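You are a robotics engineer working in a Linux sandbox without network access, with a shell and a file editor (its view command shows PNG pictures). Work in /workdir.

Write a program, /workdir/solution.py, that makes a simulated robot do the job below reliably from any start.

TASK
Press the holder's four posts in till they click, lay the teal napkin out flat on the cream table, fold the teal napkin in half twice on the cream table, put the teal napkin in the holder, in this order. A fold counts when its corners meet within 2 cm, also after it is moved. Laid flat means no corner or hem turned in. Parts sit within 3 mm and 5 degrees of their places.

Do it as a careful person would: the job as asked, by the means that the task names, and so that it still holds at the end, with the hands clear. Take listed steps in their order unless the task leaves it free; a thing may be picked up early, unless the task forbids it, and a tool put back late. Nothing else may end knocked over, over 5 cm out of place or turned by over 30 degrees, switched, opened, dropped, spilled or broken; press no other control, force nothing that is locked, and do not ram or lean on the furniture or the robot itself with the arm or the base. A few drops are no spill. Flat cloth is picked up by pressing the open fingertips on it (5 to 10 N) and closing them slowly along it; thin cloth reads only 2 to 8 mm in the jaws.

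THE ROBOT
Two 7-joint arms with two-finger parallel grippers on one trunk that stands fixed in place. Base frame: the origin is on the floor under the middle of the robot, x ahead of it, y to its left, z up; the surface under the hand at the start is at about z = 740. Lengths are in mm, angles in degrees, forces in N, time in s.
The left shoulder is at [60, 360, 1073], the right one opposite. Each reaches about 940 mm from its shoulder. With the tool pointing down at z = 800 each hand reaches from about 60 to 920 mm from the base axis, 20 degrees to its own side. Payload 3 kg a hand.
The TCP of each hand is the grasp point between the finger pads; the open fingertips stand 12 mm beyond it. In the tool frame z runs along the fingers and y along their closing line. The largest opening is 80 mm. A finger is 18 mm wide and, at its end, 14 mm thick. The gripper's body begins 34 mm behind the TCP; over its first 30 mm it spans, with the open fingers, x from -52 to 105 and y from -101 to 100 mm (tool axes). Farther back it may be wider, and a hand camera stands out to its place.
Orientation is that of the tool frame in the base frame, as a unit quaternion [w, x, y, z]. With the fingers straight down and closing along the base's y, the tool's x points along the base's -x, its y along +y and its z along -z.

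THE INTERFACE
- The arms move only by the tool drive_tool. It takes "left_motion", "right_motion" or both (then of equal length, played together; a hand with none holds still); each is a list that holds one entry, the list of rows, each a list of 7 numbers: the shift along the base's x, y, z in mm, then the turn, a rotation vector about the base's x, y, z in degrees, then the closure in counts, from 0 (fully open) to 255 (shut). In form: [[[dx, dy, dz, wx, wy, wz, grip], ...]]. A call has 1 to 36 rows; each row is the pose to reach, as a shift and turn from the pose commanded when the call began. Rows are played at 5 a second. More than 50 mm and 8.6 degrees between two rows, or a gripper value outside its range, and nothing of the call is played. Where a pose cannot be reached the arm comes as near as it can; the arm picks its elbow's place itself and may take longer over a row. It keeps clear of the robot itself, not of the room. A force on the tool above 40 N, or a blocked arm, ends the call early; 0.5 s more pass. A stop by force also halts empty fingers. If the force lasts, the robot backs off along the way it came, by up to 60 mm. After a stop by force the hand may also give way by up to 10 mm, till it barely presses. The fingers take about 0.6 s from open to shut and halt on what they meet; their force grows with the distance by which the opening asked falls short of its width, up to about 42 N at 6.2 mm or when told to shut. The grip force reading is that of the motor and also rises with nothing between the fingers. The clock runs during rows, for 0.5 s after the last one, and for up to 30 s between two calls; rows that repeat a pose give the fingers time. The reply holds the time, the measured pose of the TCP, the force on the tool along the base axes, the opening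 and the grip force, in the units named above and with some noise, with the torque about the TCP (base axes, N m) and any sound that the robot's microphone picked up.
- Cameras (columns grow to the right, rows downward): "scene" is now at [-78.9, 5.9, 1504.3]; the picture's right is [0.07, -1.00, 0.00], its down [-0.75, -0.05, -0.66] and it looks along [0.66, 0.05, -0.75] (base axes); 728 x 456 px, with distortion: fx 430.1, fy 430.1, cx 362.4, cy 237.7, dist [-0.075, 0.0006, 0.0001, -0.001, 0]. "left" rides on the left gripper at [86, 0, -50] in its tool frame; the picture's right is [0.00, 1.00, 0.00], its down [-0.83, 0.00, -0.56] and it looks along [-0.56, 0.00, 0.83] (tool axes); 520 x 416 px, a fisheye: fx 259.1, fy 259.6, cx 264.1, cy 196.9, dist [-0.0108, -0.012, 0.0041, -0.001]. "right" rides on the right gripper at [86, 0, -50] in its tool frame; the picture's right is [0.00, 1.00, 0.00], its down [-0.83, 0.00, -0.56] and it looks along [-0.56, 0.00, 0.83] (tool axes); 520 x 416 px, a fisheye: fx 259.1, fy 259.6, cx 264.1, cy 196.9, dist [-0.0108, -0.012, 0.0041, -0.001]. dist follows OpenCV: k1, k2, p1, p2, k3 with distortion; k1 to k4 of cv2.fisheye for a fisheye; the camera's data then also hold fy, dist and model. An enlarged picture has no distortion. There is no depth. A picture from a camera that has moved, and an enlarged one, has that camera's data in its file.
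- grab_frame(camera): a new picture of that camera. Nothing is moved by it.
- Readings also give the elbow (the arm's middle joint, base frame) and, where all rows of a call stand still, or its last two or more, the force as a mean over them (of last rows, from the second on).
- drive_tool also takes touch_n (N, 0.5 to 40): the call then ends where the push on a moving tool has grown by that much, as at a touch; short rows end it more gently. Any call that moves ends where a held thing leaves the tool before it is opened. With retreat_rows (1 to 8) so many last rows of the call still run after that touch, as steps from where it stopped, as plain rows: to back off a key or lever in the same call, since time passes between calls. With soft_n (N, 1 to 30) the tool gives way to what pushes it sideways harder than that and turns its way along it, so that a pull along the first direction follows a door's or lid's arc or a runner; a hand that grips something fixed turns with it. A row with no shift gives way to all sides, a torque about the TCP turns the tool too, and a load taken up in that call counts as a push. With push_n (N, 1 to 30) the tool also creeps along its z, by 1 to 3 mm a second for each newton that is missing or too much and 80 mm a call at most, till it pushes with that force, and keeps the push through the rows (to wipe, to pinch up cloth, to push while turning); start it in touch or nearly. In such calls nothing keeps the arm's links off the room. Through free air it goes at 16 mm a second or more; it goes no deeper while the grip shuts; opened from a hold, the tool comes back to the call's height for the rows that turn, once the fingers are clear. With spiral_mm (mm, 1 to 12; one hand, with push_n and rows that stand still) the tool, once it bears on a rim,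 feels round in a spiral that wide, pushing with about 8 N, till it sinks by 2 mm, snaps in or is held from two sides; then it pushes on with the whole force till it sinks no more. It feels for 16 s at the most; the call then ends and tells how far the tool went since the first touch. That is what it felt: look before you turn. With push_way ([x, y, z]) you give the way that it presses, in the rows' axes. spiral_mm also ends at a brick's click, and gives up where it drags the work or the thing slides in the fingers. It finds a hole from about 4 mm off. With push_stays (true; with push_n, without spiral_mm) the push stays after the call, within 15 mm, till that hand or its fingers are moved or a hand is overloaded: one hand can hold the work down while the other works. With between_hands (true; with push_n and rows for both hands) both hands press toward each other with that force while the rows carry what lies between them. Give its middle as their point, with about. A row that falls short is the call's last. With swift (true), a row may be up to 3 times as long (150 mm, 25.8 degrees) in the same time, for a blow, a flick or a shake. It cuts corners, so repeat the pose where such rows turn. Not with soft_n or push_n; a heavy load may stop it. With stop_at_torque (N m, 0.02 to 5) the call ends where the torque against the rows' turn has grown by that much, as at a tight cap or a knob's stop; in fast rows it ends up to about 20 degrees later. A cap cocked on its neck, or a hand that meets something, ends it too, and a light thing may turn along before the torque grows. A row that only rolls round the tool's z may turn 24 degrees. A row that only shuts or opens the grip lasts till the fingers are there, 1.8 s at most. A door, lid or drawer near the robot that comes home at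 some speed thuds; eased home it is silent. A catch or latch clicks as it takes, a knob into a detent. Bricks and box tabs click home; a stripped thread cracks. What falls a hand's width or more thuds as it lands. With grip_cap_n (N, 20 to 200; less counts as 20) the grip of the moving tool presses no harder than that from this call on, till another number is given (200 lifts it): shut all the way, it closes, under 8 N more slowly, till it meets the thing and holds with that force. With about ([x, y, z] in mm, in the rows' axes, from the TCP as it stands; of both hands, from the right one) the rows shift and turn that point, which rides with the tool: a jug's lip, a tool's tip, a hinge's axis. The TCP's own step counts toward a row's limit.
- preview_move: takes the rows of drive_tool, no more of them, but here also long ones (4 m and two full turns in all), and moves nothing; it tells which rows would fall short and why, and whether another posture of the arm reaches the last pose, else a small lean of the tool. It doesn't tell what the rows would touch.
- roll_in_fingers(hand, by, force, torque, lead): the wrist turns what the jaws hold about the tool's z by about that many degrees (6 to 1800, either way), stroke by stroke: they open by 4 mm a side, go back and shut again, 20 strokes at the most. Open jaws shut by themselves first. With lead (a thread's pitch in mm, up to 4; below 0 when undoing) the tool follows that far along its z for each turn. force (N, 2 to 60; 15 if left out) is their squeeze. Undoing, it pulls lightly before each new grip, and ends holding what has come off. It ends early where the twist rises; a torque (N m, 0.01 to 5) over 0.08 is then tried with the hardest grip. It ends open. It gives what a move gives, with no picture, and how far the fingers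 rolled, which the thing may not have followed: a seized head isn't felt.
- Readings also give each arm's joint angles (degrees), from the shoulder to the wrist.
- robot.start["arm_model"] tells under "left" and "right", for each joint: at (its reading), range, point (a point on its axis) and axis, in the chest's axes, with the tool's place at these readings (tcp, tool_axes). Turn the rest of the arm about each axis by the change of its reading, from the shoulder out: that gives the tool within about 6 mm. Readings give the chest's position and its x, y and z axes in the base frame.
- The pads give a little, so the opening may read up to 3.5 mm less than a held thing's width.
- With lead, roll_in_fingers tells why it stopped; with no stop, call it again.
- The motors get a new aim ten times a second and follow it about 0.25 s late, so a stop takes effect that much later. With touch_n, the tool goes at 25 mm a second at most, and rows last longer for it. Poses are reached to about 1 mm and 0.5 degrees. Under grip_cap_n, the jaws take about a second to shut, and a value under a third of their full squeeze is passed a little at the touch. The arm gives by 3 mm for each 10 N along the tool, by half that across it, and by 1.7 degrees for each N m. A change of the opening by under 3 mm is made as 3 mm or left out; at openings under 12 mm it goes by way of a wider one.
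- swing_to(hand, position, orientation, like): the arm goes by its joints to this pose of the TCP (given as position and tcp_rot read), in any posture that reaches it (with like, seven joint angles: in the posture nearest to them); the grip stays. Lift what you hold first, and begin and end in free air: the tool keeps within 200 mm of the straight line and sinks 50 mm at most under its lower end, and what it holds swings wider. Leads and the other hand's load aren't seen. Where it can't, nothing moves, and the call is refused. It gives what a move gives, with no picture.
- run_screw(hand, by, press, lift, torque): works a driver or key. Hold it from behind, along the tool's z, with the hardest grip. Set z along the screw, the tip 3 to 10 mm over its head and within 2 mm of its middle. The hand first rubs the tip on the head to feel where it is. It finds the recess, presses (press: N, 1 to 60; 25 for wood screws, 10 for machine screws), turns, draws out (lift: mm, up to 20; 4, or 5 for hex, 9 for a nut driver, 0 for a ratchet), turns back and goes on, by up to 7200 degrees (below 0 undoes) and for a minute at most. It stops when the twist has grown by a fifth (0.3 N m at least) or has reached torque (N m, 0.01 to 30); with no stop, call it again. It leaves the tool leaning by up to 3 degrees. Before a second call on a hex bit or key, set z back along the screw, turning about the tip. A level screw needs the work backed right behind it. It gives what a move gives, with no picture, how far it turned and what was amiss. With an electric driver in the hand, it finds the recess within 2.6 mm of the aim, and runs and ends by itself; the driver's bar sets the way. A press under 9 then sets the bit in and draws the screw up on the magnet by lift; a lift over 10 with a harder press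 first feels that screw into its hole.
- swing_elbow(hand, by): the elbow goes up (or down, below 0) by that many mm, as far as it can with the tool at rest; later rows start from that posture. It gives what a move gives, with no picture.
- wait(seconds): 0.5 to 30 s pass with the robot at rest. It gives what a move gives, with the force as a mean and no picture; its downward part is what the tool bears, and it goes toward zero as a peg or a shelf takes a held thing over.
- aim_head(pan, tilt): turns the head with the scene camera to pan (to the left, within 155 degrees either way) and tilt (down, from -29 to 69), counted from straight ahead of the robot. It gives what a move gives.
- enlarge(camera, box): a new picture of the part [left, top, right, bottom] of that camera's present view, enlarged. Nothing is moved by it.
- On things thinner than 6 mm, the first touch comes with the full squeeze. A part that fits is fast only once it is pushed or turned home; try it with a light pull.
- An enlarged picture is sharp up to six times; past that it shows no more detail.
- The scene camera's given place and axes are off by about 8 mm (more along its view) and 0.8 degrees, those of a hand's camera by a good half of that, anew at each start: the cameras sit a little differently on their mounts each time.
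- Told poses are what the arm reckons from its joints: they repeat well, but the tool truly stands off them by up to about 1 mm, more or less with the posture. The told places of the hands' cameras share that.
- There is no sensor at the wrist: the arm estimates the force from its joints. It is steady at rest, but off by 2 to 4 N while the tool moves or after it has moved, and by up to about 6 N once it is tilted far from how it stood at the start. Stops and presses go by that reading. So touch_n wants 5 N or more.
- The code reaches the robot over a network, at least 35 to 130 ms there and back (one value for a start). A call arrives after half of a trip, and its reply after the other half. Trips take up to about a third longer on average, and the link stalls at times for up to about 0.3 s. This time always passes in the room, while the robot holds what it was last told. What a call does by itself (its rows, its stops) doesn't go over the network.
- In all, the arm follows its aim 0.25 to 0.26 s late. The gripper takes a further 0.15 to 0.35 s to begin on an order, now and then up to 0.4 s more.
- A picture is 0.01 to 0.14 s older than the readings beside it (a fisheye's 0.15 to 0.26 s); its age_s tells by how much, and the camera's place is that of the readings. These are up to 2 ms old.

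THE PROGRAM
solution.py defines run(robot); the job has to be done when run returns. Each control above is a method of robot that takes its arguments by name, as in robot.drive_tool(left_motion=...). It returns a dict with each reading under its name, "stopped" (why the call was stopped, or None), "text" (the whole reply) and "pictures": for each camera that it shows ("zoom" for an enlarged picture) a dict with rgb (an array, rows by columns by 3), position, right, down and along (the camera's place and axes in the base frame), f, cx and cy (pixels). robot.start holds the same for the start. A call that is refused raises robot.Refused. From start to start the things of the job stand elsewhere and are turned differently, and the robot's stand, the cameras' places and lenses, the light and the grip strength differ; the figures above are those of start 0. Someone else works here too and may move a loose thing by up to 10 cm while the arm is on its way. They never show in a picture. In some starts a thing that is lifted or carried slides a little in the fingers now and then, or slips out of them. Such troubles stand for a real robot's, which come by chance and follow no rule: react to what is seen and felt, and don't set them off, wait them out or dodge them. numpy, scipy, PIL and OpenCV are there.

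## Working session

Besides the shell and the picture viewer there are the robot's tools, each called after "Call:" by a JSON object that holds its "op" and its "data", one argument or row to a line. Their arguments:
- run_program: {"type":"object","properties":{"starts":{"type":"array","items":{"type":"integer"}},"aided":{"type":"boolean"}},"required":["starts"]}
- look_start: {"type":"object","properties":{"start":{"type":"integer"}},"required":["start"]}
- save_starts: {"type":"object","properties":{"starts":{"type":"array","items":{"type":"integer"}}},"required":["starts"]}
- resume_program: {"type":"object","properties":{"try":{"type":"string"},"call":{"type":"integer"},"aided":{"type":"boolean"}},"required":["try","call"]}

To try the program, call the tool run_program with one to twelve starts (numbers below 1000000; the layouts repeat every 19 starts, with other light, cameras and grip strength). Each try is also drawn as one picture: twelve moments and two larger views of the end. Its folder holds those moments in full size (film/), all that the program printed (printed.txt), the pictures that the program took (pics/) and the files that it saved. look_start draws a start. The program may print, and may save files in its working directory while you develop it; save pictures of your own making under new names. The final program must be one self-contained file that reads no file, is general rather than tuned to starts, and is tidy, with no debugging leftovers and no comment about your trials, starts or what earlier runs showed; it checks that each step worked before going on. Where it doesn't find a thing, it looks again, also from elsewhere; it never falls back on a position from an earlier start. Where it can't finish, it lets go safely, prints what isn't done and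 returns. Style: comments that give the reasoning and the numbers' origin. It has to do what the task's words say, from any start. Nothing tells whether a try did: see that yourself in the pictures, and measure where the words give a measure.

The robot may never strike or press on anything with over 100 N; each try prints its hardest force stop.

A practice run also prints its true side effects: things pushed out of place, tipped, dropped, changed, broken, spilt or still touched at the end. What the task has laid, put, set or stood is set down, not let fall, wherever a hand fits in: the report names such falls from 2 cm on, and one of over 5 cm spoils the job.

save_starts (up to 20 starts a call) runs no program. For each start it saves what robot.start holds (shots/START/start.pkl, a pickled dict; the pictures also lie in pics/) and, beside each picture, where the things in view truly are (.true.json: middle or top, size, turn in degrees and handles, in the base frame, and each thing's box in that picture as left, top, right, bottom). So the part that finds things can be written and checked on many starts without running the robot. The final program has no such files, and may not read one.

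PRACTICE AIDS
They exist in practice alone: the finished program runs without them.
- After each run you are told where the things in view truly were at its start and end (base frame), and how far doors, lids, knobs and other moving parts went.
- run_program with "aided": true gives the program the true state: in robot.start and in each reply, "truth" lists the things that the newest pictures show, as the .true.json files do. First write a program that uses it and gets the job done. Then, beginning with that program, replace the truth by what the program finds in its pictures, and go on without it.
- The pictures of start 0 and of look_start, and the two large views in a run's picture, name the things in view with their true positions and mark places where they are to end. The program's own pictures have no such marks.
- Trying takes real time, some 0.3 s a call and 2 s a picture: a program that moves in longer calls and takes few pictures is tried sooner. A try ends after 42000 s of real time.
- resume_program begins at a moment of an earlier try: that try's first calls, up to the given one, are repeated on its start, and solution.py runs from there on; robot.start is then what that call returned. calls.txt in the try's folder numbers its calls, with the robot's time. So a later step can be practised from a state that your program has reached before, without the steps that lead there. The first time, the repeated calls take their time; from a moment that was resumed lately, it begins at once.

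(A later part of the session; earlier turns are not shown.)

```bash
cd /workdir && /tmp/last.sh "" "" 1,100; cat /tmp/sq2.py /tmp/top.py
```

```text
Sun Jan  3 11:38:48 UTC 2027
SEE s0 #0 [665. 76. 0.] 379 363 fill 0.936 cell [0.74, 0.93, 0.95] area 129 C 3 | open 0.97 top 755 hems 369 370 364 352 diag 525 504 z [742 752 741 741] t 350
SEE mended #1 [665. 76. 0.] 379 363 fill 0.936 cell [0.74, 0.93, 0.95] area 129 C 3 | open 0.97 top 755 hems 369 370 364 352 diag 525 504 z [742 752 741 741] t 350
 move hem -1 {'left': ([486, 221]), 'right': ([483, -70])}
 shift left [-4.5 3. ] 0.97
 end left [-10.2 12.1] [(1, 2, 4)]
 shift right [-3. 0.] 0.97
 end right [-5.7 -4.9] [(2, 2, 2)]
 pinch <[476.3 233.7 752.9] yaw -1 lean [-6. 0.1]> <[478.2 -75.9 752. ] yaw -1> off [1.3 0.2 0. ] [1.9 0.2 0.1] F [6. 6.9] w [1.8, 2] t 366.5
 taut 267 287 [-5. 2.5] [-2.9 1. ]
 hang 287 [1.8, 2]
 fling 2.2 [882. 86.5] [1, 1]
 @down 264 [1.8, 2] [[357, 65, -13], [-2, 16, -14], [-5, -278, -15], [357, -305, -11]]
SEE s0 #6 [636. 88. 0.] 366 366 fill 0.965 cell [0.87, 0.93, 0.94] area 129 C 4 | open 0.98 top 752 hems 362 371 364 370 diag 528 509 z [742 752 742 744] t 397
 quarter 0 0.88
 corner right [454 -95] (([450, -99]), (31)) c2 out 5 z 2
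 quarter 1 0.87
 corner right [810 -82] (([814, -83]), (45)) c3 out 5 z 4
 quarter 2 0.9
 corner left [810 270] (([811, 280]), (43)) c0 out 13 z 2
 quarter 3 0.92
 corner left [459 263] (([450, 276]), (34.5)) c1 out 12 z 12
SEE mended #11 [636. 88. -90.] 366 366 fill 0.966 cell [0.88, 0.93, 0.94] area 129 C 4 | open 0.98 top 752 hems 362 371 364 370 diag 528 509 z [742 752 742 744] t 423
FLAT
 shift left [-4.5 3. ] 0.97
 end left [-4. 2.] [(1, 4, 2)]
 shift right [-3. -1.5] 0.96
 end right [-4. -0.5] [(2, 0, 2)]
 pinch <[452.4 241.7 752.9] yaw 0 lean [-6. -0.]> <[453.9 -66.8 752. ] yaw 0> off [ 1.4 0.1 -0.1] [1.8 0.2 0.1] F [5.2 7. ] w [1.8, 2] t 438.7
 @held 263 [1.8, 2] [[363, 64, -30], [-2, 16, -17], [-5, -268, -30], [358, -307, -28]]
 taut 263 290 [-3.3 1.5] [-2.7 1.6]
 @hang 290 [1.8, 2] [[34, 54, -343], [2, 15, -17], [-13, -293, -25], [23, -307, -346]]
 fling 1.1 [538.5 281.8] [5, 4]
 lying left (([-11. , 14.7]), [(0, -2, 0)])
 lying right (([-11.8, 15.6]), [(3, 4, 0)])
 lying left (([-0.1, 0.1]), [(0, -2, 0)])
 lying right (([-2.5, 0.5]), [(3, 7, 0)])
 lying left (([-0.7, -1.4]), [(0, -1, -1)])
 lying right (([-0.7, 0.3]), [(3, 7, 0)])
 @down 266 [1.8, 2] [[-18, 52, -14], [-3, 17, -13], [-3, -281, -14], [-11, -318, -14]]
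 @after 350 [58, 58] [[-18, 13, -203], [0, 12, -193], [-10, -355, -201], [-16, -361, -203]]
SEE fold_first #28 [667. 95. 29.] 381 180 fill 0.943 cell [0, 0.85, 0.94] area 65 C 4 | open 0.51 top 756 hems 20 368 8 374 diag 369 374 z [741 751 743 741] t 475
 #fold_first max 374 [[0, 0, 0], [-1, -18, 10], [-369, -4, 2], [-374, 1, 0]]
 misfit 18
 shift left [-4.5 3. ] 0.97
 shift right [-4.5 4.5] 0.88
 ends left [(-10.5), (2)]
 ends right [(-8.5), (2)]
 middle -11 lip 8.5 [[183, 0], [182, -18], [-186, -11], [-192, -5]]
 stop: row 9 (left hand): the held thing left the tool {'left': <[610.3 180.6 754.5] yaw -61 lean [-1.3 2.9]>, 'right': <[697.2 26.9 755.9] yaw 119 lean [-5.7 10.4]>}
 pinch <[609.2 180.4 752.5] yaw -61 lean [-1.5 2.6]> <[695.8 26.1 753.6] yaw 119 lean [-5.8 10.5]> off [ 1.4 -0.1 -0.1] [2.4 0.1 0.1] F [6.5 7. ] w [0, 1.8] t 512.1
 @held 176 [0, 1.8] [[171, -3, -30], [172, -21, -20], [-159, -7, -29], [-164, -5, -30]]
 left behind left 0
 @after 176 [66.2, 66] [[136, 31, -204], [149, 14, -195], [-179, -13, -203], [-185, -12, -204]]
SEE fold_second #36 [655. 97. 36.] 371 190 fill 0.848 cell [0, 0.67, 0.9] area 60 C 6 | open 0.48 top 759 hems 23 329 6 325 diag 319 335 z [741 750 742 741] t 531
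 #fold_second max 335 [[0, 0, 0], [12, -17, 9], [-316, -42, 1], [-322, -40, 0]]
 shift left [-13.5 -4.5] 0.86
 shift right [-9. -1.5] 0.75
 ends left [(2.5), (19)]
 ends right [(-1), (8)]
 middle 4.5 lip 7 [[152, 20], [162, 1], [-167, 10], [-173, 12]]
 pinch <[591. 166.8 752.5] yaw -54 lean [-1.8 2.4]> <[697.3 25.2 753.6] yaw 126 lean [-7. 9.7]> off [ 2.1 -0.1 -0.1] [ 2. 0. -0.2] F [6. 6.8] w [2.5, 3] t 563.3
 @held 177 [2.5, 3] [[164, 2, -30], [167, -11, -19], [-147, 10, -29], [-151, 10, -30]]
 left behind left 0
 @regrip 163 [3, 3] [[165, 14, -29], [147, 8, -18], [-132, 32, -28], [-130, 33, -29]]
 @hang 164 [2.8, 3] [[-3, 12, -185], [9, 14, -152], [-25, 24, -148], [-24, 30, -144]]
 @down 164 [2.8, 3] [[-166, 10, -26], [-130, 17, -26], [-143, 29, -26], [-129, 36, -26]]
 @after 163 [65.8, 65.8] [[-166, 11, -204], [-131, 19, -204], [-143, 30, -204], [-129, 37, -204]]
SEE fold_second #50 [599. 43. 29.] 196 195 fill 0.884 cell [0, 0, 0.92] area 34 C 3 | open 0.28 top 762 hems 36 16 16 46 diag 30 18 z [741 741 741 741] t 612
 #fold_second max 46 [[0, 0, 0], [34, 11, 0], [21, 21, 0], [34, 30, 0]]
 misfit 24
import sys,pickle,cv2,numpy as np
from ld import load
# usage: sq2.py cols scale run:i,j,k ... : crops round the fingers
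cols,sc=int(sys.argv[1]),float(sys.argv[2]); out=[]
for a in sys.argv[3:]:
  r,idx=a.split(':'); D=load(r)
  for i in (idx.split(',') if idx[0].isdigit() else [i for i,d in enumerate(D) if d['tag'] in idx.split(',')]):
    d=D[int(i)]; im=d['picture']['rgb'][...,::-1]
    if d['camera']!='scene': im=im[70:330,114:414]
    im=cv2.resize(im,(int(300*sc),int(260*sc)),interpolation=cv2.INTER_AREA if sc<1 or d['camera']=='scene' else cv2.INTER_CUBIC)
    im=np.clip(255*(im/255.)**.6,0,255).astype(np.uint8)
    cv2.putText(im,f"{r.split('start')[1]} {i} {d['tag']} {d['camera'][0]}",(3,13),0,.45,(0,0,255),1); out.append(im)
while len(out)%cols: out.append(out[0]*0)
cv2.imwrite('/workdir/v/a.png',np.vstack([np.hstack(out[k:k+cols]) for k in range(0,len(out),cols)]))
# usage: top.py cols px run:tags-or-indices[:tmin] ... : head views rectified
import sys; sys.path.insert(0,'/tmp')
from off import *
from ld import load
import cv2
cols,px=int(sys.argv[1]),int(sys.argv[2]); out=[]
for a in sys.argv[3:]:
  r,idx,*t=a.split(':'); D=load(r); lo,hi=(int(t[0]),int(t[1]) if len(t)>1 else 9999) if t else (0,9999)
  for i in ([int(i) for i in idx.split(',')] if idx[0].isdigit() else [i for i,d in enumerate(D) if d['tag'] in idx.split(',') and lo<=i<=hi]):
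    d=D[i]; v=m.View(d['picture'],d['mount']); tr=d['truth']; o=m.Outline(v,d['cream'],d['table'])
    half=max(o.length*0.68,150); ch=m.Chart(o.box[:2],half,2*half/(px-1)); im=v.sample(ch.grid(760 if 'load' in d['tag'] or d['tag']=='end' else 742))[:px,:px,::-1]
    im=np.clip(255*(im/255.)**.7,0,255).astype(np.uint8).copy()
    if tr:
      for k,c in enumerate(tr['own_corners']): p=tuple(int(x) for x in ch.cells(c)); cv2.circle(im,p,2,(0,0,255),-1); cv2.putText(im,str(k),(p[0]+3,p[1]),0,.35,(0,0,255),1)
    cv2.putText(im,f"{r.split('start')[1]} {i} {d['tag']} {tr and tr['lies_open']}",(3,12),0,.42,(0,0,0),1); out.append(im)
while len(out)%cols: out.append(out[0]*0)
cv2.imwrite('/workdir/v/a.png',np.vstack([np.hstack(out[k:k+cols]) for k in range(0,len(out),cols)]))
```

```bash
cd /workdir && python3 /tmp/sq2.py 6 0.95 117_start11:30,32,33,34,36,38,40,41,42,44,46,50
```

```text
(no output)
```

View /workdir/v/a.png

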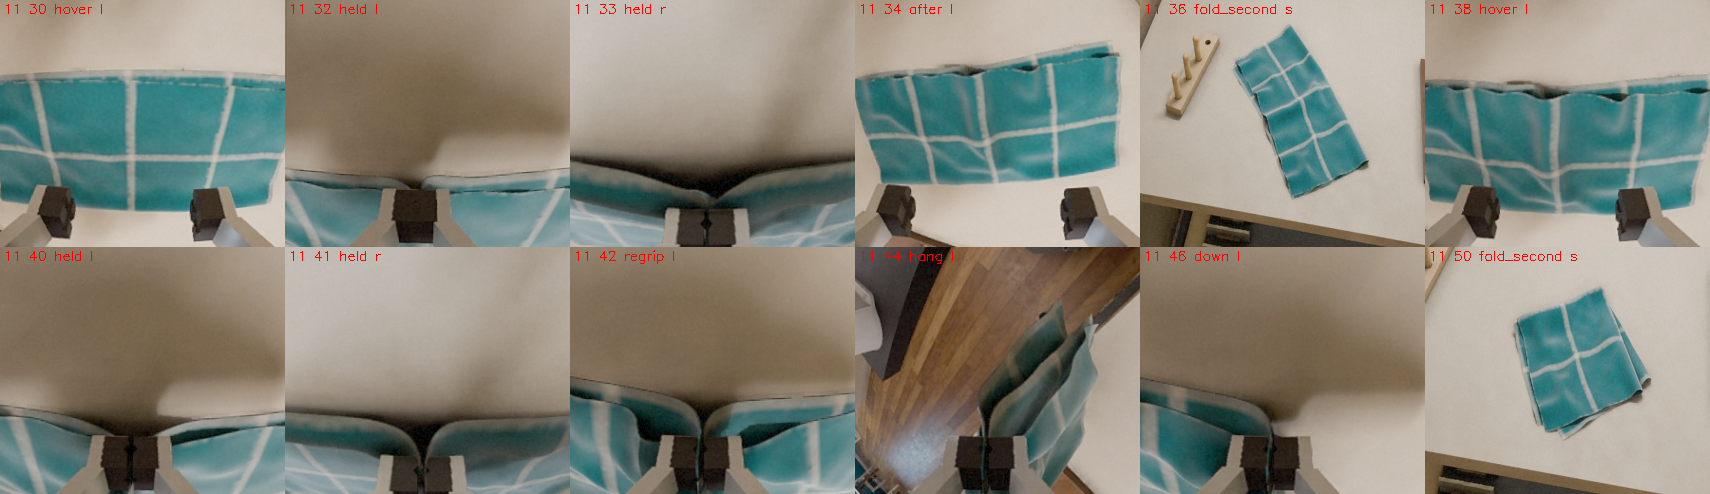

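```bash
cd /workdir && for r in $(grep -l '^  middle' runs/*/log.txt); do echo "== $r"; grep -A14 '^  middle' $r | grep -E '^  (middle|pinch|@hang|#fold_second|left behind)' | sed -e 's/np.float64//g' -e 's/  */ /g' -e 's/<\[[^]]*\]//g' -e 's/off.*F \[/F [/' -e 's/middle.*\] \[\[/middle [[/' | cut -c1-150; done | head -150
```

```text
== runs/102_start45/log.txt
 middle [[-171, -13], [-181, -21], [174, -24], [189, -37]]
 pinch  yaw -63 lean [ 4.6 -8.9]>  yaw 117 lean [-0. 0.]> F [7. 6.8] w [1.7, 1.7] t 1039.4
 left behind left 0.2
 @hang 162 [1.7, 1.7] [[-19, -5, -161], [0, -11, -169], [3, 8, -183], [13, -39, -197]]
 #fold_second max 40 [[25, 21, 5], [22, 22, 1], [9, 38, 1], [0, 0, 0]]
== runs/102_start46/log.txt
 middle [[-183, -12], [-192, -3], [182, -2], [188, -16]]
 pinch  yaw -61 lean [ 4.8 -8.8]>  yaw 119 lean [-0. 0.]> F [5.8 8.1] w [1.8, 1.8] t 784.5
 left behind left 0.36
 @hang 164 [1.8, 1.8] [[1, -1, -179], [-30, -96, -211], [98, -162, -211], [3, -5, -183]]
 #fold_second max 161 [[0, 0, 0], [-86, -129, 0], [2, -159, 0], [2, 2, 0]]
== runs/102_start49/log.txt
 middle [[181, -6], [-191, -19], [-189, -4], [187, -2]]
 pinch  yaw -61 lean [ 4.9 -8.7]>  yaw 119 lean [-0. 0.]> F [6.9 7.9] w [3.4, 1.7] t 1235.8
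 left behind left 0.0
 @hang 161 [3.4, 1.7] [[8, 19, -166], [-6, -3, -183], [-3, 9, -187], [11, 9, -187]]
 #fold_second max 30 [[0, 0, 0], [-22, -20, 6], [-24, -7, 4], [-23, -11, 0]]
== runs/102_start51/log.txt
 middle [[-188, -2], [186, 5], [183, -2], [-187, -13]]
 pinch  yaw -61 lean [ 4.9 -8.7]>  yaw 119 lean [-0. 0.]> F [6.3 6.3] w [4.8, 1.7] t 1218.1
 left behind left 0.05
 @hang 164 [4.8, 1.7] [[-7, 6, -185], [6, 7, -191], [7, 13, -178], [-12, -1, -179]]
 #fold_second max 21 [[5, 6, 6], [0, 0, 0], [18, 9, 0], [6, -5, 10]]
== runs/102_start54/log.txt
 middle [[191, -14], [-166, -19], [-179, -25], [191, -2]]
 pinch  yaw -63 lean [ 4.6 -8.9]>  yaw 117 lean [-0. 0.]> F [5.8 7.8] w [2.9, 1.8] t 946.9
 left behind left 0.03
 @hang 164 [2.7, 1.8] [[25, -9, -180], [-4, -15, -176], [4, -9, -183], [20, 8, -184]]
 #fold_second max 23 [[0, 0, 0], [-14, -17, 4], [-16, -15, 3], [-12, 3, 1]]
== runs/103_start11/log.txt
 middle [[-186, -4], [-172, -21], [183, -25], [189, -20]]
 pinch  yaw -181 lean [-15. 0.2]>  yaw 179 lean [28. -0.4]> F [7.9 7.6] w [2.5, 0.0] t 436.4
 left behind left 0.39
 #fold_second max 366 [[0, 0, 0], [-3, -22, 6], [188, -293, 3], [219, -293, 3]]
== runs/112_start11/log.txt
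 middle [[186, 6], [184, -11], [-183, -12], [-191, -11]]
 pinch  yaw -64 lean [ 4.3 -9. ]>  yaw 116 lean [-0. 0.]> F [5. 6.7] w [2.0, 2.0] t 417.2
 left behind left 0.43
 @hang 163 [2.0, 2.0] [[66, -116, -211], [15, -6, -178], [-6, -5, -184], [3, -125, -241]]
== runs/113_start11/log.txt
 middle [[186, 6], [182, -7], [-184, -16], [-189, -9]]
 pinch  yaw -64 lean [ 4.3 -9. ]>  yaw 116 lean [-0. 0.]> F [6.1 6.8] w [1.8, 2.0] t 423.6
 left behind left 0.24
 @hang 163 [1.8, 2.0] [[0, -74, -243], [18, 0, -175], [10, -1, -180], [17, -145, -211]]
== runs/114_start11/log.txt
 middle [[188, 2], [183, -17], [-183, -11], [-187, -5]]
 pinch  yaw -63 lean [-1.4 2.7]>  yaw 117 lean [-5.5 10.7]> F [5.7 8.3] w [1.8, 3.0] t 432.6
 left behind left 0.0
 @hang 176 [1.8, 3.0] [[4, -13, -186], [25, -28, -179], [-6, -17, -181], [-4, -9, -184]]
== runs/115_start11/log.txt
 middle [[188, 3], [185, -16], [-181, -12], [-186, -5]]
 pinch  yaw -63 lean [-1.3 2.7]>  yaw 117 lean [-5.4 10.7]> F [9. 6.3] w [1.5, 3.0] t 425.7
 left behind left 0.0
== runs/116_start11/log.txt
 middle [[187, 3], [187, -14], [-180, -13], [-188, -6]]
 pinch  yaw -64 lean [-1.3 2.7]>  yaw 116 lean [-5.3 10.8]> F [6.8 7.8] w [1.5, 5.0] t 423.4
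 left behind left 0.0
== runs/117_start11/log.txt
 middle -11.0 lip 8.5 [[183, 0], [182, -18], [-186, -11], [-192, -5]]
 pinch  yaw -61 lean [-1.5 2.6]>  yaw 119 lean [-5.8 10.5]> F [6.5 7. ] w [0.0, 1.8] t 512.1
 left behind left 0.0
 #fold_second max 335 [[0, 0, 0], [12, -17, 9], [-316, -42, 1], [-322, -40, 0]]
 middle 4.5 lip 7.0 [[152, 20], [162, 1], [-167, 10], [-173, 12]]
 pinch  yaw -54 lean [-1.8 2.4]>  yaw 126 lean [-7. 9.7]> F [6. 6.8] w [2.5, 3.0] t 563.3
 left behind left 0.0
 @hang 164 [2.8, 3.0] [[-3, 12, -185], [9, 14, -152], [-25, 24, -148], [-24, 30, -144]]
 #fold_second max 46 [[0, 0, 0], [34, 11, 0], [21, 21, 0], [34, 30, 0]]
```

```bash
cd /workdir && ls -t src/z*.py | tr '\n' ' '; ls; grep -n -E "push(_n)?=(1[0-9]|2[0-9]|30)|PINCH_PUSH *=|force=|\(1[2-9],|\(2[0-9]," src/z*.py | cut -c1-210 | head -40
```

```text
src/z99.py src/z48.py src/z47.py src/z46.py src/zdev.py src/z45.py src/z44.py src/z43.py src/z40.py src/z42.py src/z41.py src/z39.py src/z38.py src/z37.py src/z36.py src/z35.py src/z34.py src/zcom.py src/z33.py src/z32.py src/z31.py src/z30.py src/z29.py src/z28.py src/z27.py src/z26.py src/z25.py src/z24.py src/z23.py src/z22.py src/z21.py src/z20.py src/z19.py src/z18.py src/z17.py src/z16.py src/z15.py src/z0.py src/z14.py src/z13.py src/z10.py src/z11.py src/z12.py src/z8.py src/z9.py src/z7.py src/z6h.py src/z6.py src/z5.py src/z4.py src/z3.py src/z2.py src/z1.py bak
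pics
runs
shots
solution.py
src
start0
v
src/z17.py:3:    for splay,gap in ((0,146),(0,140),(7,140),(13,140),(7,128),(13,128),(20,128)):
src/z21.py:19:        marks=[(-lead,L+2),(25,L-50),(L-8,55)]+[(187+R*math.cos(a),R*math.sin(a)) for a in np.radians([50,70,90,110,130,150])]
src/z21.py:55:    sfold(n,(held,[]),(free,[]),A,A-180*left_of(u),np.array([480.,165.]),0.,jaws=56.,insets=(12,12),push=9,taut=False)
src/z22.py:21:        marks=[(-lead,L+2),(25,L-50)]+[(187+R*math.cos(a),R*math.sin(a)) for a in np.radians([70,90,110,130,150])]
src/z22.py:59:    marks=[(85,L+75),(95,L+8),(65,L-12),(25,L*0.62),(-90+back-shrink+8,30),(-90+back-shrink,17)]
src/z22.py:107:    o=sfold(n,(held,[]),(free,[]),A,A-180*left_of(u),np.array([480.,165.]),0.,jaws=(56.,64.)[k//2%2],foot=3.,insets=(12,12),push=9,taut=False,iron=4*(k%2),endz=9.)
src/z23.py:13:    marks=[(-lead,L+10),(25,L-45)]+[(187+R*math.cos(a),R*math.sin(a)) for a in np.radians([76,95,114,133,150])]+[(back+4,50),(back,9)]
src/z23.py:42:def fold2(n,pairs,hem,angle=0.,jaws=72.,foot=10.,inset=12.,push=12,iron=4,over=6.,shrink=6.):
src/z24.py:13:    marks=[(-lead,L+10),(25,L-45)]+[(187+R*math.cos(a),R*math.sin(a)) for a in np.radians([76,95,114,133,150])]+[(back+4,50),(back,9)]
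src/z24.py:42:def fold2(n,pairs,hem,angle=0.,jaws=72.,foot=10.,inset=12.,push=12,iron=4,over=6.,shrink=6.):
src/z25.py:50:    P={h:Pinch(c+(bite-jaws/2)*u,angle_of(a),jaws,jaws/2*u,push=push,tilts=(15,8,0)) for h,c in (('left',A-inset*a),('right',A-(W-inset-4)*a))}
src/z26.py:16:    marks=[(-lead,L+10),(15,L-55),(c+8,L-c-8)]
src/z26.py:50:    P={h:Pinch(c,angle_of(a),jaws,push=push,tilts=(15,8,0)) for h,c in (('right',A-inset*a),('left',A-(W-cin)*a))}
src/z27.py:16:    marks=[(-lead,L+10),(15,L-55),(c+8,L-c-8)]
src/z27.py:50:    P={h:Pinch(c,angle_of(a),jaws,push=push,tilts=(15,8,0)) for h,c in (('right',A-inset*a),('left',A-(W-cin)*a))}
src/z28.py:6:        for sl,sr in ((0,0),(8,8),(15,15),(20,20),(0,18),(18,0)):
src/z29.py:16:    marks=[(-lead,L+10),(15,L-55),(c+8,L-c-8)]
src/z30.py:16:    marks=[(-lead,L+10),(15,L-55),(c+8,L-c-8)]
src/z30.py:50:    P={h:Pinch(c,angle_of(a),jaws,push=push,tilts=(15,8,0)) for h,c in (('right',A-inset*a),('left',A-(W-cin)*a))}
src/z31.py:18:    H.carry([P(end-b*u,z) for b,z in ((length+lead,hang+5),(length-25,hang-50),(55,34),(22,12),(0,10))],110)
src/z32.py:29:    P={h:Pinch(c,angle_of(a),jaws,push=push,tilts=(15,8,0)) for h,c in (('right',A-inset*a),('left',A-(W-cin)*a))}
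src/z33.py:26:    marks=[(-lead,L+10),(15,L-55),(c+8,L-c-8)]
src/z33.py:30:    return {'right':Pinch(P+depth*d,angle_of(d),jaws,push=push,tilts=(15,8,0)),'left':Pinch(P+W*v+14*c,angle_of(d),jaws,jaws/2*c,push=push,tilts=(15,8,0))}
src/z34.py:26:    marks=[(-lead,L+10),(15,L-55),(c+8,L-c-8)]
src/z34.py:30:    return {'right':Pinch(P+depth*d,angle_of(d)-10,jaws,push=push,tilts=(15,8,0)),'left':Pinch(P+(W-5)*v+22*u,angle_of(v),jaws,push=push,tilts=(22,15,8))}
src/z35.py:23:    marks=[(-lead,L+10),(15,L-55),(c+8,L-c-8)]
src/z35.py:60:    return o,{h:Pinch(P+depth*d,angle_of(d)-10*SIDE[o],jaws,push=push,tilts=(0,8,15)) if h==o else Pinch(P+(W-5)*v+22*u,angle_of(v),jaws,push=push,tilts=(15,8,0)) for h in HANDS}
src/z36.py:23:    marks=[(-lead,L+10),(15,L-55),(c+8,L-c-8)]
src/z39.py:23:    marks=[(-lead,L+10),(15,L-55),(c+8,L-c-8)]
src/z42.py:15:        for push,rows in ((12,6),(7,6),(7,12),(4,6)):
src/z45.py:20:    over(c,-2); H.press(28,[hand]); rig.wait(10); c=peek(n,hand,k,'28 N 10 s',home)
src/z47.py:46:    n.room.travel('left',P(-30,40),opening=0.0); rig.follow({'left':[P(-30,6),P(18,6),P(18,3)]},speed=30); H.press(7.0,['left']); H.shift(40*UP,['left'])
src/z47.py:61:def dab(n,hand,place,along,jaws=70.0,force=6.0,tow=None):
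```

```bash
cd /workdir && /tmp/mk.sh 088_start11 z48.py <<'E'
def run(robot):
    global LIP
    LIP=3.0
    room=Room(robot); restore(room); room.in_block=[1,2,3]; n=Napkin(room); H=n.hands; rig=n.rig
    n.fold_first(n.see('b')); o=n.see('a'); gp(n,'f1')
    ahead=o.side(0)[0]; line=left_of(ahead); ang=angle_of(ahead); rim=o.box[:2]+o.width/2*line; F=np.array([ahead,line]).T
    def C(): rig.look('scene'); return corners(rig)[:,:2]@F
    for k,(push,tilt,jaws,s,d) in enumerate([(28,0,60,-70,25),(28,22,60,70,25),(15,0,78,0,25),(28,0,78,-70,60),(15,22,60,70,60),(2,0,78,0,60),(28,-25,78,0,25)]):
        p=rim-d*line+s*ahead; pose=tilted(at(p,740+dip(tilt)),ang-90,tilt); H.pinches={'left':Pinch(p,ang+90,jaws)}
        room.travel('left',pose.moved(30*UP),height=800 if k else 890,opening=jaws,rest=2); c0=C()
        H.descend({'left':pose.moved(8*UP)}); H.press(push,['left']); z=rig.pose('left').p[2]-pose.p[2]; f=rig.force('left')[2]
        H.work_jaws(0.0,{'left':np.zeros(2)},push); w=rig.width('left'); c1=C(); keep(room,'p',rig.look('left'),'left')
        H.work_jaws(min(80,jaws+6),{'left':np.zeros(2)},push); H.shift(25*UP,speed=80)
        log('T',push,tilt,jaws,s,d,'z',round(z,1),'f',f,'w',w,(c1-c0).round().astype(int).tolist(),(C()-c0).round().astype(int).tolist())
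    for push in (5,20):
        pose=Pose(at(o.box[:2],752),ang-90); room.travel('left',pose.moved(30*UP),height=800,opening=78,rest=2); c0=C()
        H.descend({'left':pose.moved(8*UP)}); H.press(push,['left']); H.shift(at(25*ahead,0),speed=25,push_n=push,push_way=STRAIGHT_DOWN)
        log('G',push,rig.force('left'),(C()-c0).round().astype(int).tolist()); H.shift(25*UP,speed=80)
E
```

```text
2720 lines
```

Call:
{"op": "resume_program", "data": {
  "try": "088_start11",
  "call": 213,
  "aided": true
}}

```text
start 11: the program ran to its end; ended at 563 s after 140 calls; force stops 0; side effects: none; picture: runs/118_start11/film.png
truly, at the start (base frame, mm): napkin holder middle [669.0, -214.0, 749.0], turned -94.0 degrees; beech post middle [608.0, 372.0, 778.0], turned -101.0 degrees; beech post middle [657.0, 362.0, 778.0], turned -101.0 degrees; beech post middle [706.0, 352.0, 778.0], turned -101.0 degrees; beech post middle [755.0, 342.0, 778.0], turned -101.0 degrees; teal napkin middle [649.0, 181.0, 763.0], its own corners [[565.0, 176.0, 741.0], [666.0, 65.0, 741.0], [644.0, 150.0, 794.0], [603.0, 307.0, 741.0]], 20% lying open; cream table top [770.0, 20.0, 740.0], turned -90.0 degrees; holder top [669.0, -214.0, 758.0], turned -94.0 degrees; drilled block middle [682.0, 357.0, 749.0], turned -101.0 degrees
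truly, at the end (base frame, mm): napkin holder middle [658.0, -333.0, 749.0], turned -92.0 degrees; beech post middle [608.0, 373.0, 778.0], turned -101.0 degrees; beech post middle [657.0, 363.0, 778.0], turned -101.0 degrees; beech post middle [706.0, 354.0, 778.0], turned -99.0 degrees; beech post middle [661.0, -211.0, 779.0], turned -120.0 degrees; teal napkin middle [702.0, 125.0, 744.0], its own corners [[802.0, 278.0, 741.0], [784.0, 270.0, 751.0], [520.0, 141.0, 741.0], [511.0, 113.0, 741.0]], 45% lying open; cream table top [770.0, 20.0, 740.0], turned -90.0 degrees; holder top [658.0, -333.0, 758.0], turned -92.0 degrees; drilled block middle [682.0, 358.0, 749.0], turned -101.0 degrees
```

```bash
cd /workdir && /tmp/last.sh "" "" 1,100 | grep -v -E 'shift|lying'
```

```text
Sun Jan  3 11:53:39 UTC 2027
SEE b #0 [665. 76. 0.] 379 363 fill 0.937 cell [0.74, 0.93, 0.95] area 129 C 3 | open 0.97 top 755 hems 369 370 364 352 diag 525 504 z [742 752 741 741] t 350
 end left [-2.6 4.3] [(1, 3, 4)]
 end right [-0.8 0.7] [(2, 2, 2)]
 pinch <[476.4 233.8 752.9] yaw 0 lean [-6. -0.]> <[478.2 -75.8 752. ] yaw 0> off [ 1.2 0.3 -0.1] [ 2. 0.1 -0. ] F [13.7 5.9] w [1.8, 2] t 364.4
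 @held 266 [1.8, 2] [[366, 59, -30], [-2, 14, -20], [-2, -267, -28], [359, -307, -30]]
 taut 266 289 [-3.3 2. ] [-3.2 1.5]
 @hang 289 [1.8, 2] [[33, 58, -339], [2, 14, -19], [-10, -293, -27], [15, -301, -349]]
 fling 1.2 [538.5 281.8] [1, 1]
 @down 266 [1.8, 2] [[-11, 51, -14], [-2, 15, -14], [0, -281, -14], [-4, -318, -14]]
SEE a #15 [666. 104. 25.] 373 179 fill 0.941 cell [0, 0, 0.94] area 63 C 2 | open 0.5 top 763 hems 14 368 7 376 diag 371 373 z [741 752 742 741] t 399
 ##f1 max 376 [[0, 0, 1], [-3, -7, 12], [-370, 8, 2], [-376, 14, 1]] t 399.3
T 28 0 60 -70 25 z 1.6 f 28.5 w 3.5 [[-24, 11], [-24, 12], [32, 11], [28, 6]] [[-19, 10], [-20, 11], [4, 11], [-5, -6]]
T 28 22 60 70 25 z 1.7 f 26.7 w 6.2 [[-17, -5], [-21, -5], [20, 14], [18, 12]] [[-6, 2], [-5, 4], [20, 14], [18, 12]]
T 15 0 78 0 25 z 1.8 f 16.1 w 7.5 [[-33, 14], [-33, 14], [28, 12], [24, 12]] [[6, -3], [6, -2], [-8, -2], [-10, -5]]
T 28 0 78 -70 60 z 1.8 f 28.7 w 2.5 [[-26, 2], [-26, 2], [41, -6], [34, -8]] [[-25, 3], [-25, 2], [-5, -3], [-6, -6]]
 stop: row 9 (left hand): the held thing left the tool {'left': <[719.6 160.8 756.4] yaw -65 lean [ 9.6 -19.8]>}
T 15 22 60 70 60 z 1.6 f 15.3 w 3 [[-11, -6], [-11, -8], [20, 4], [22, 5]] [[19, -4], [18, -5], [20, 4], [22, 5]]
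T 2 0 78 0 60 z 2 f 3 w 2.5 [[-19, 4], [-31, 6], [26, 3], [20, 5]] [[-18, 3], [-30, 5], [-9, 2], [-12, 0]]
T 28 -25 78 0 25 z 1.4 f 27 w 4.2 [[-4, 2], [-9, 3], [44, 11], [41, 15]] [[12, -3], [5, 0], [2, -4], [2, -4]]
G 5 [-3.4 -2.3 5.7] [[18, -5], [18, -4], [22, -3], [22, -3]]
G 20 [-5.6 -3.7 18. ] [[24, -3], [24, -3], [24, -3], [24, -3]]
```

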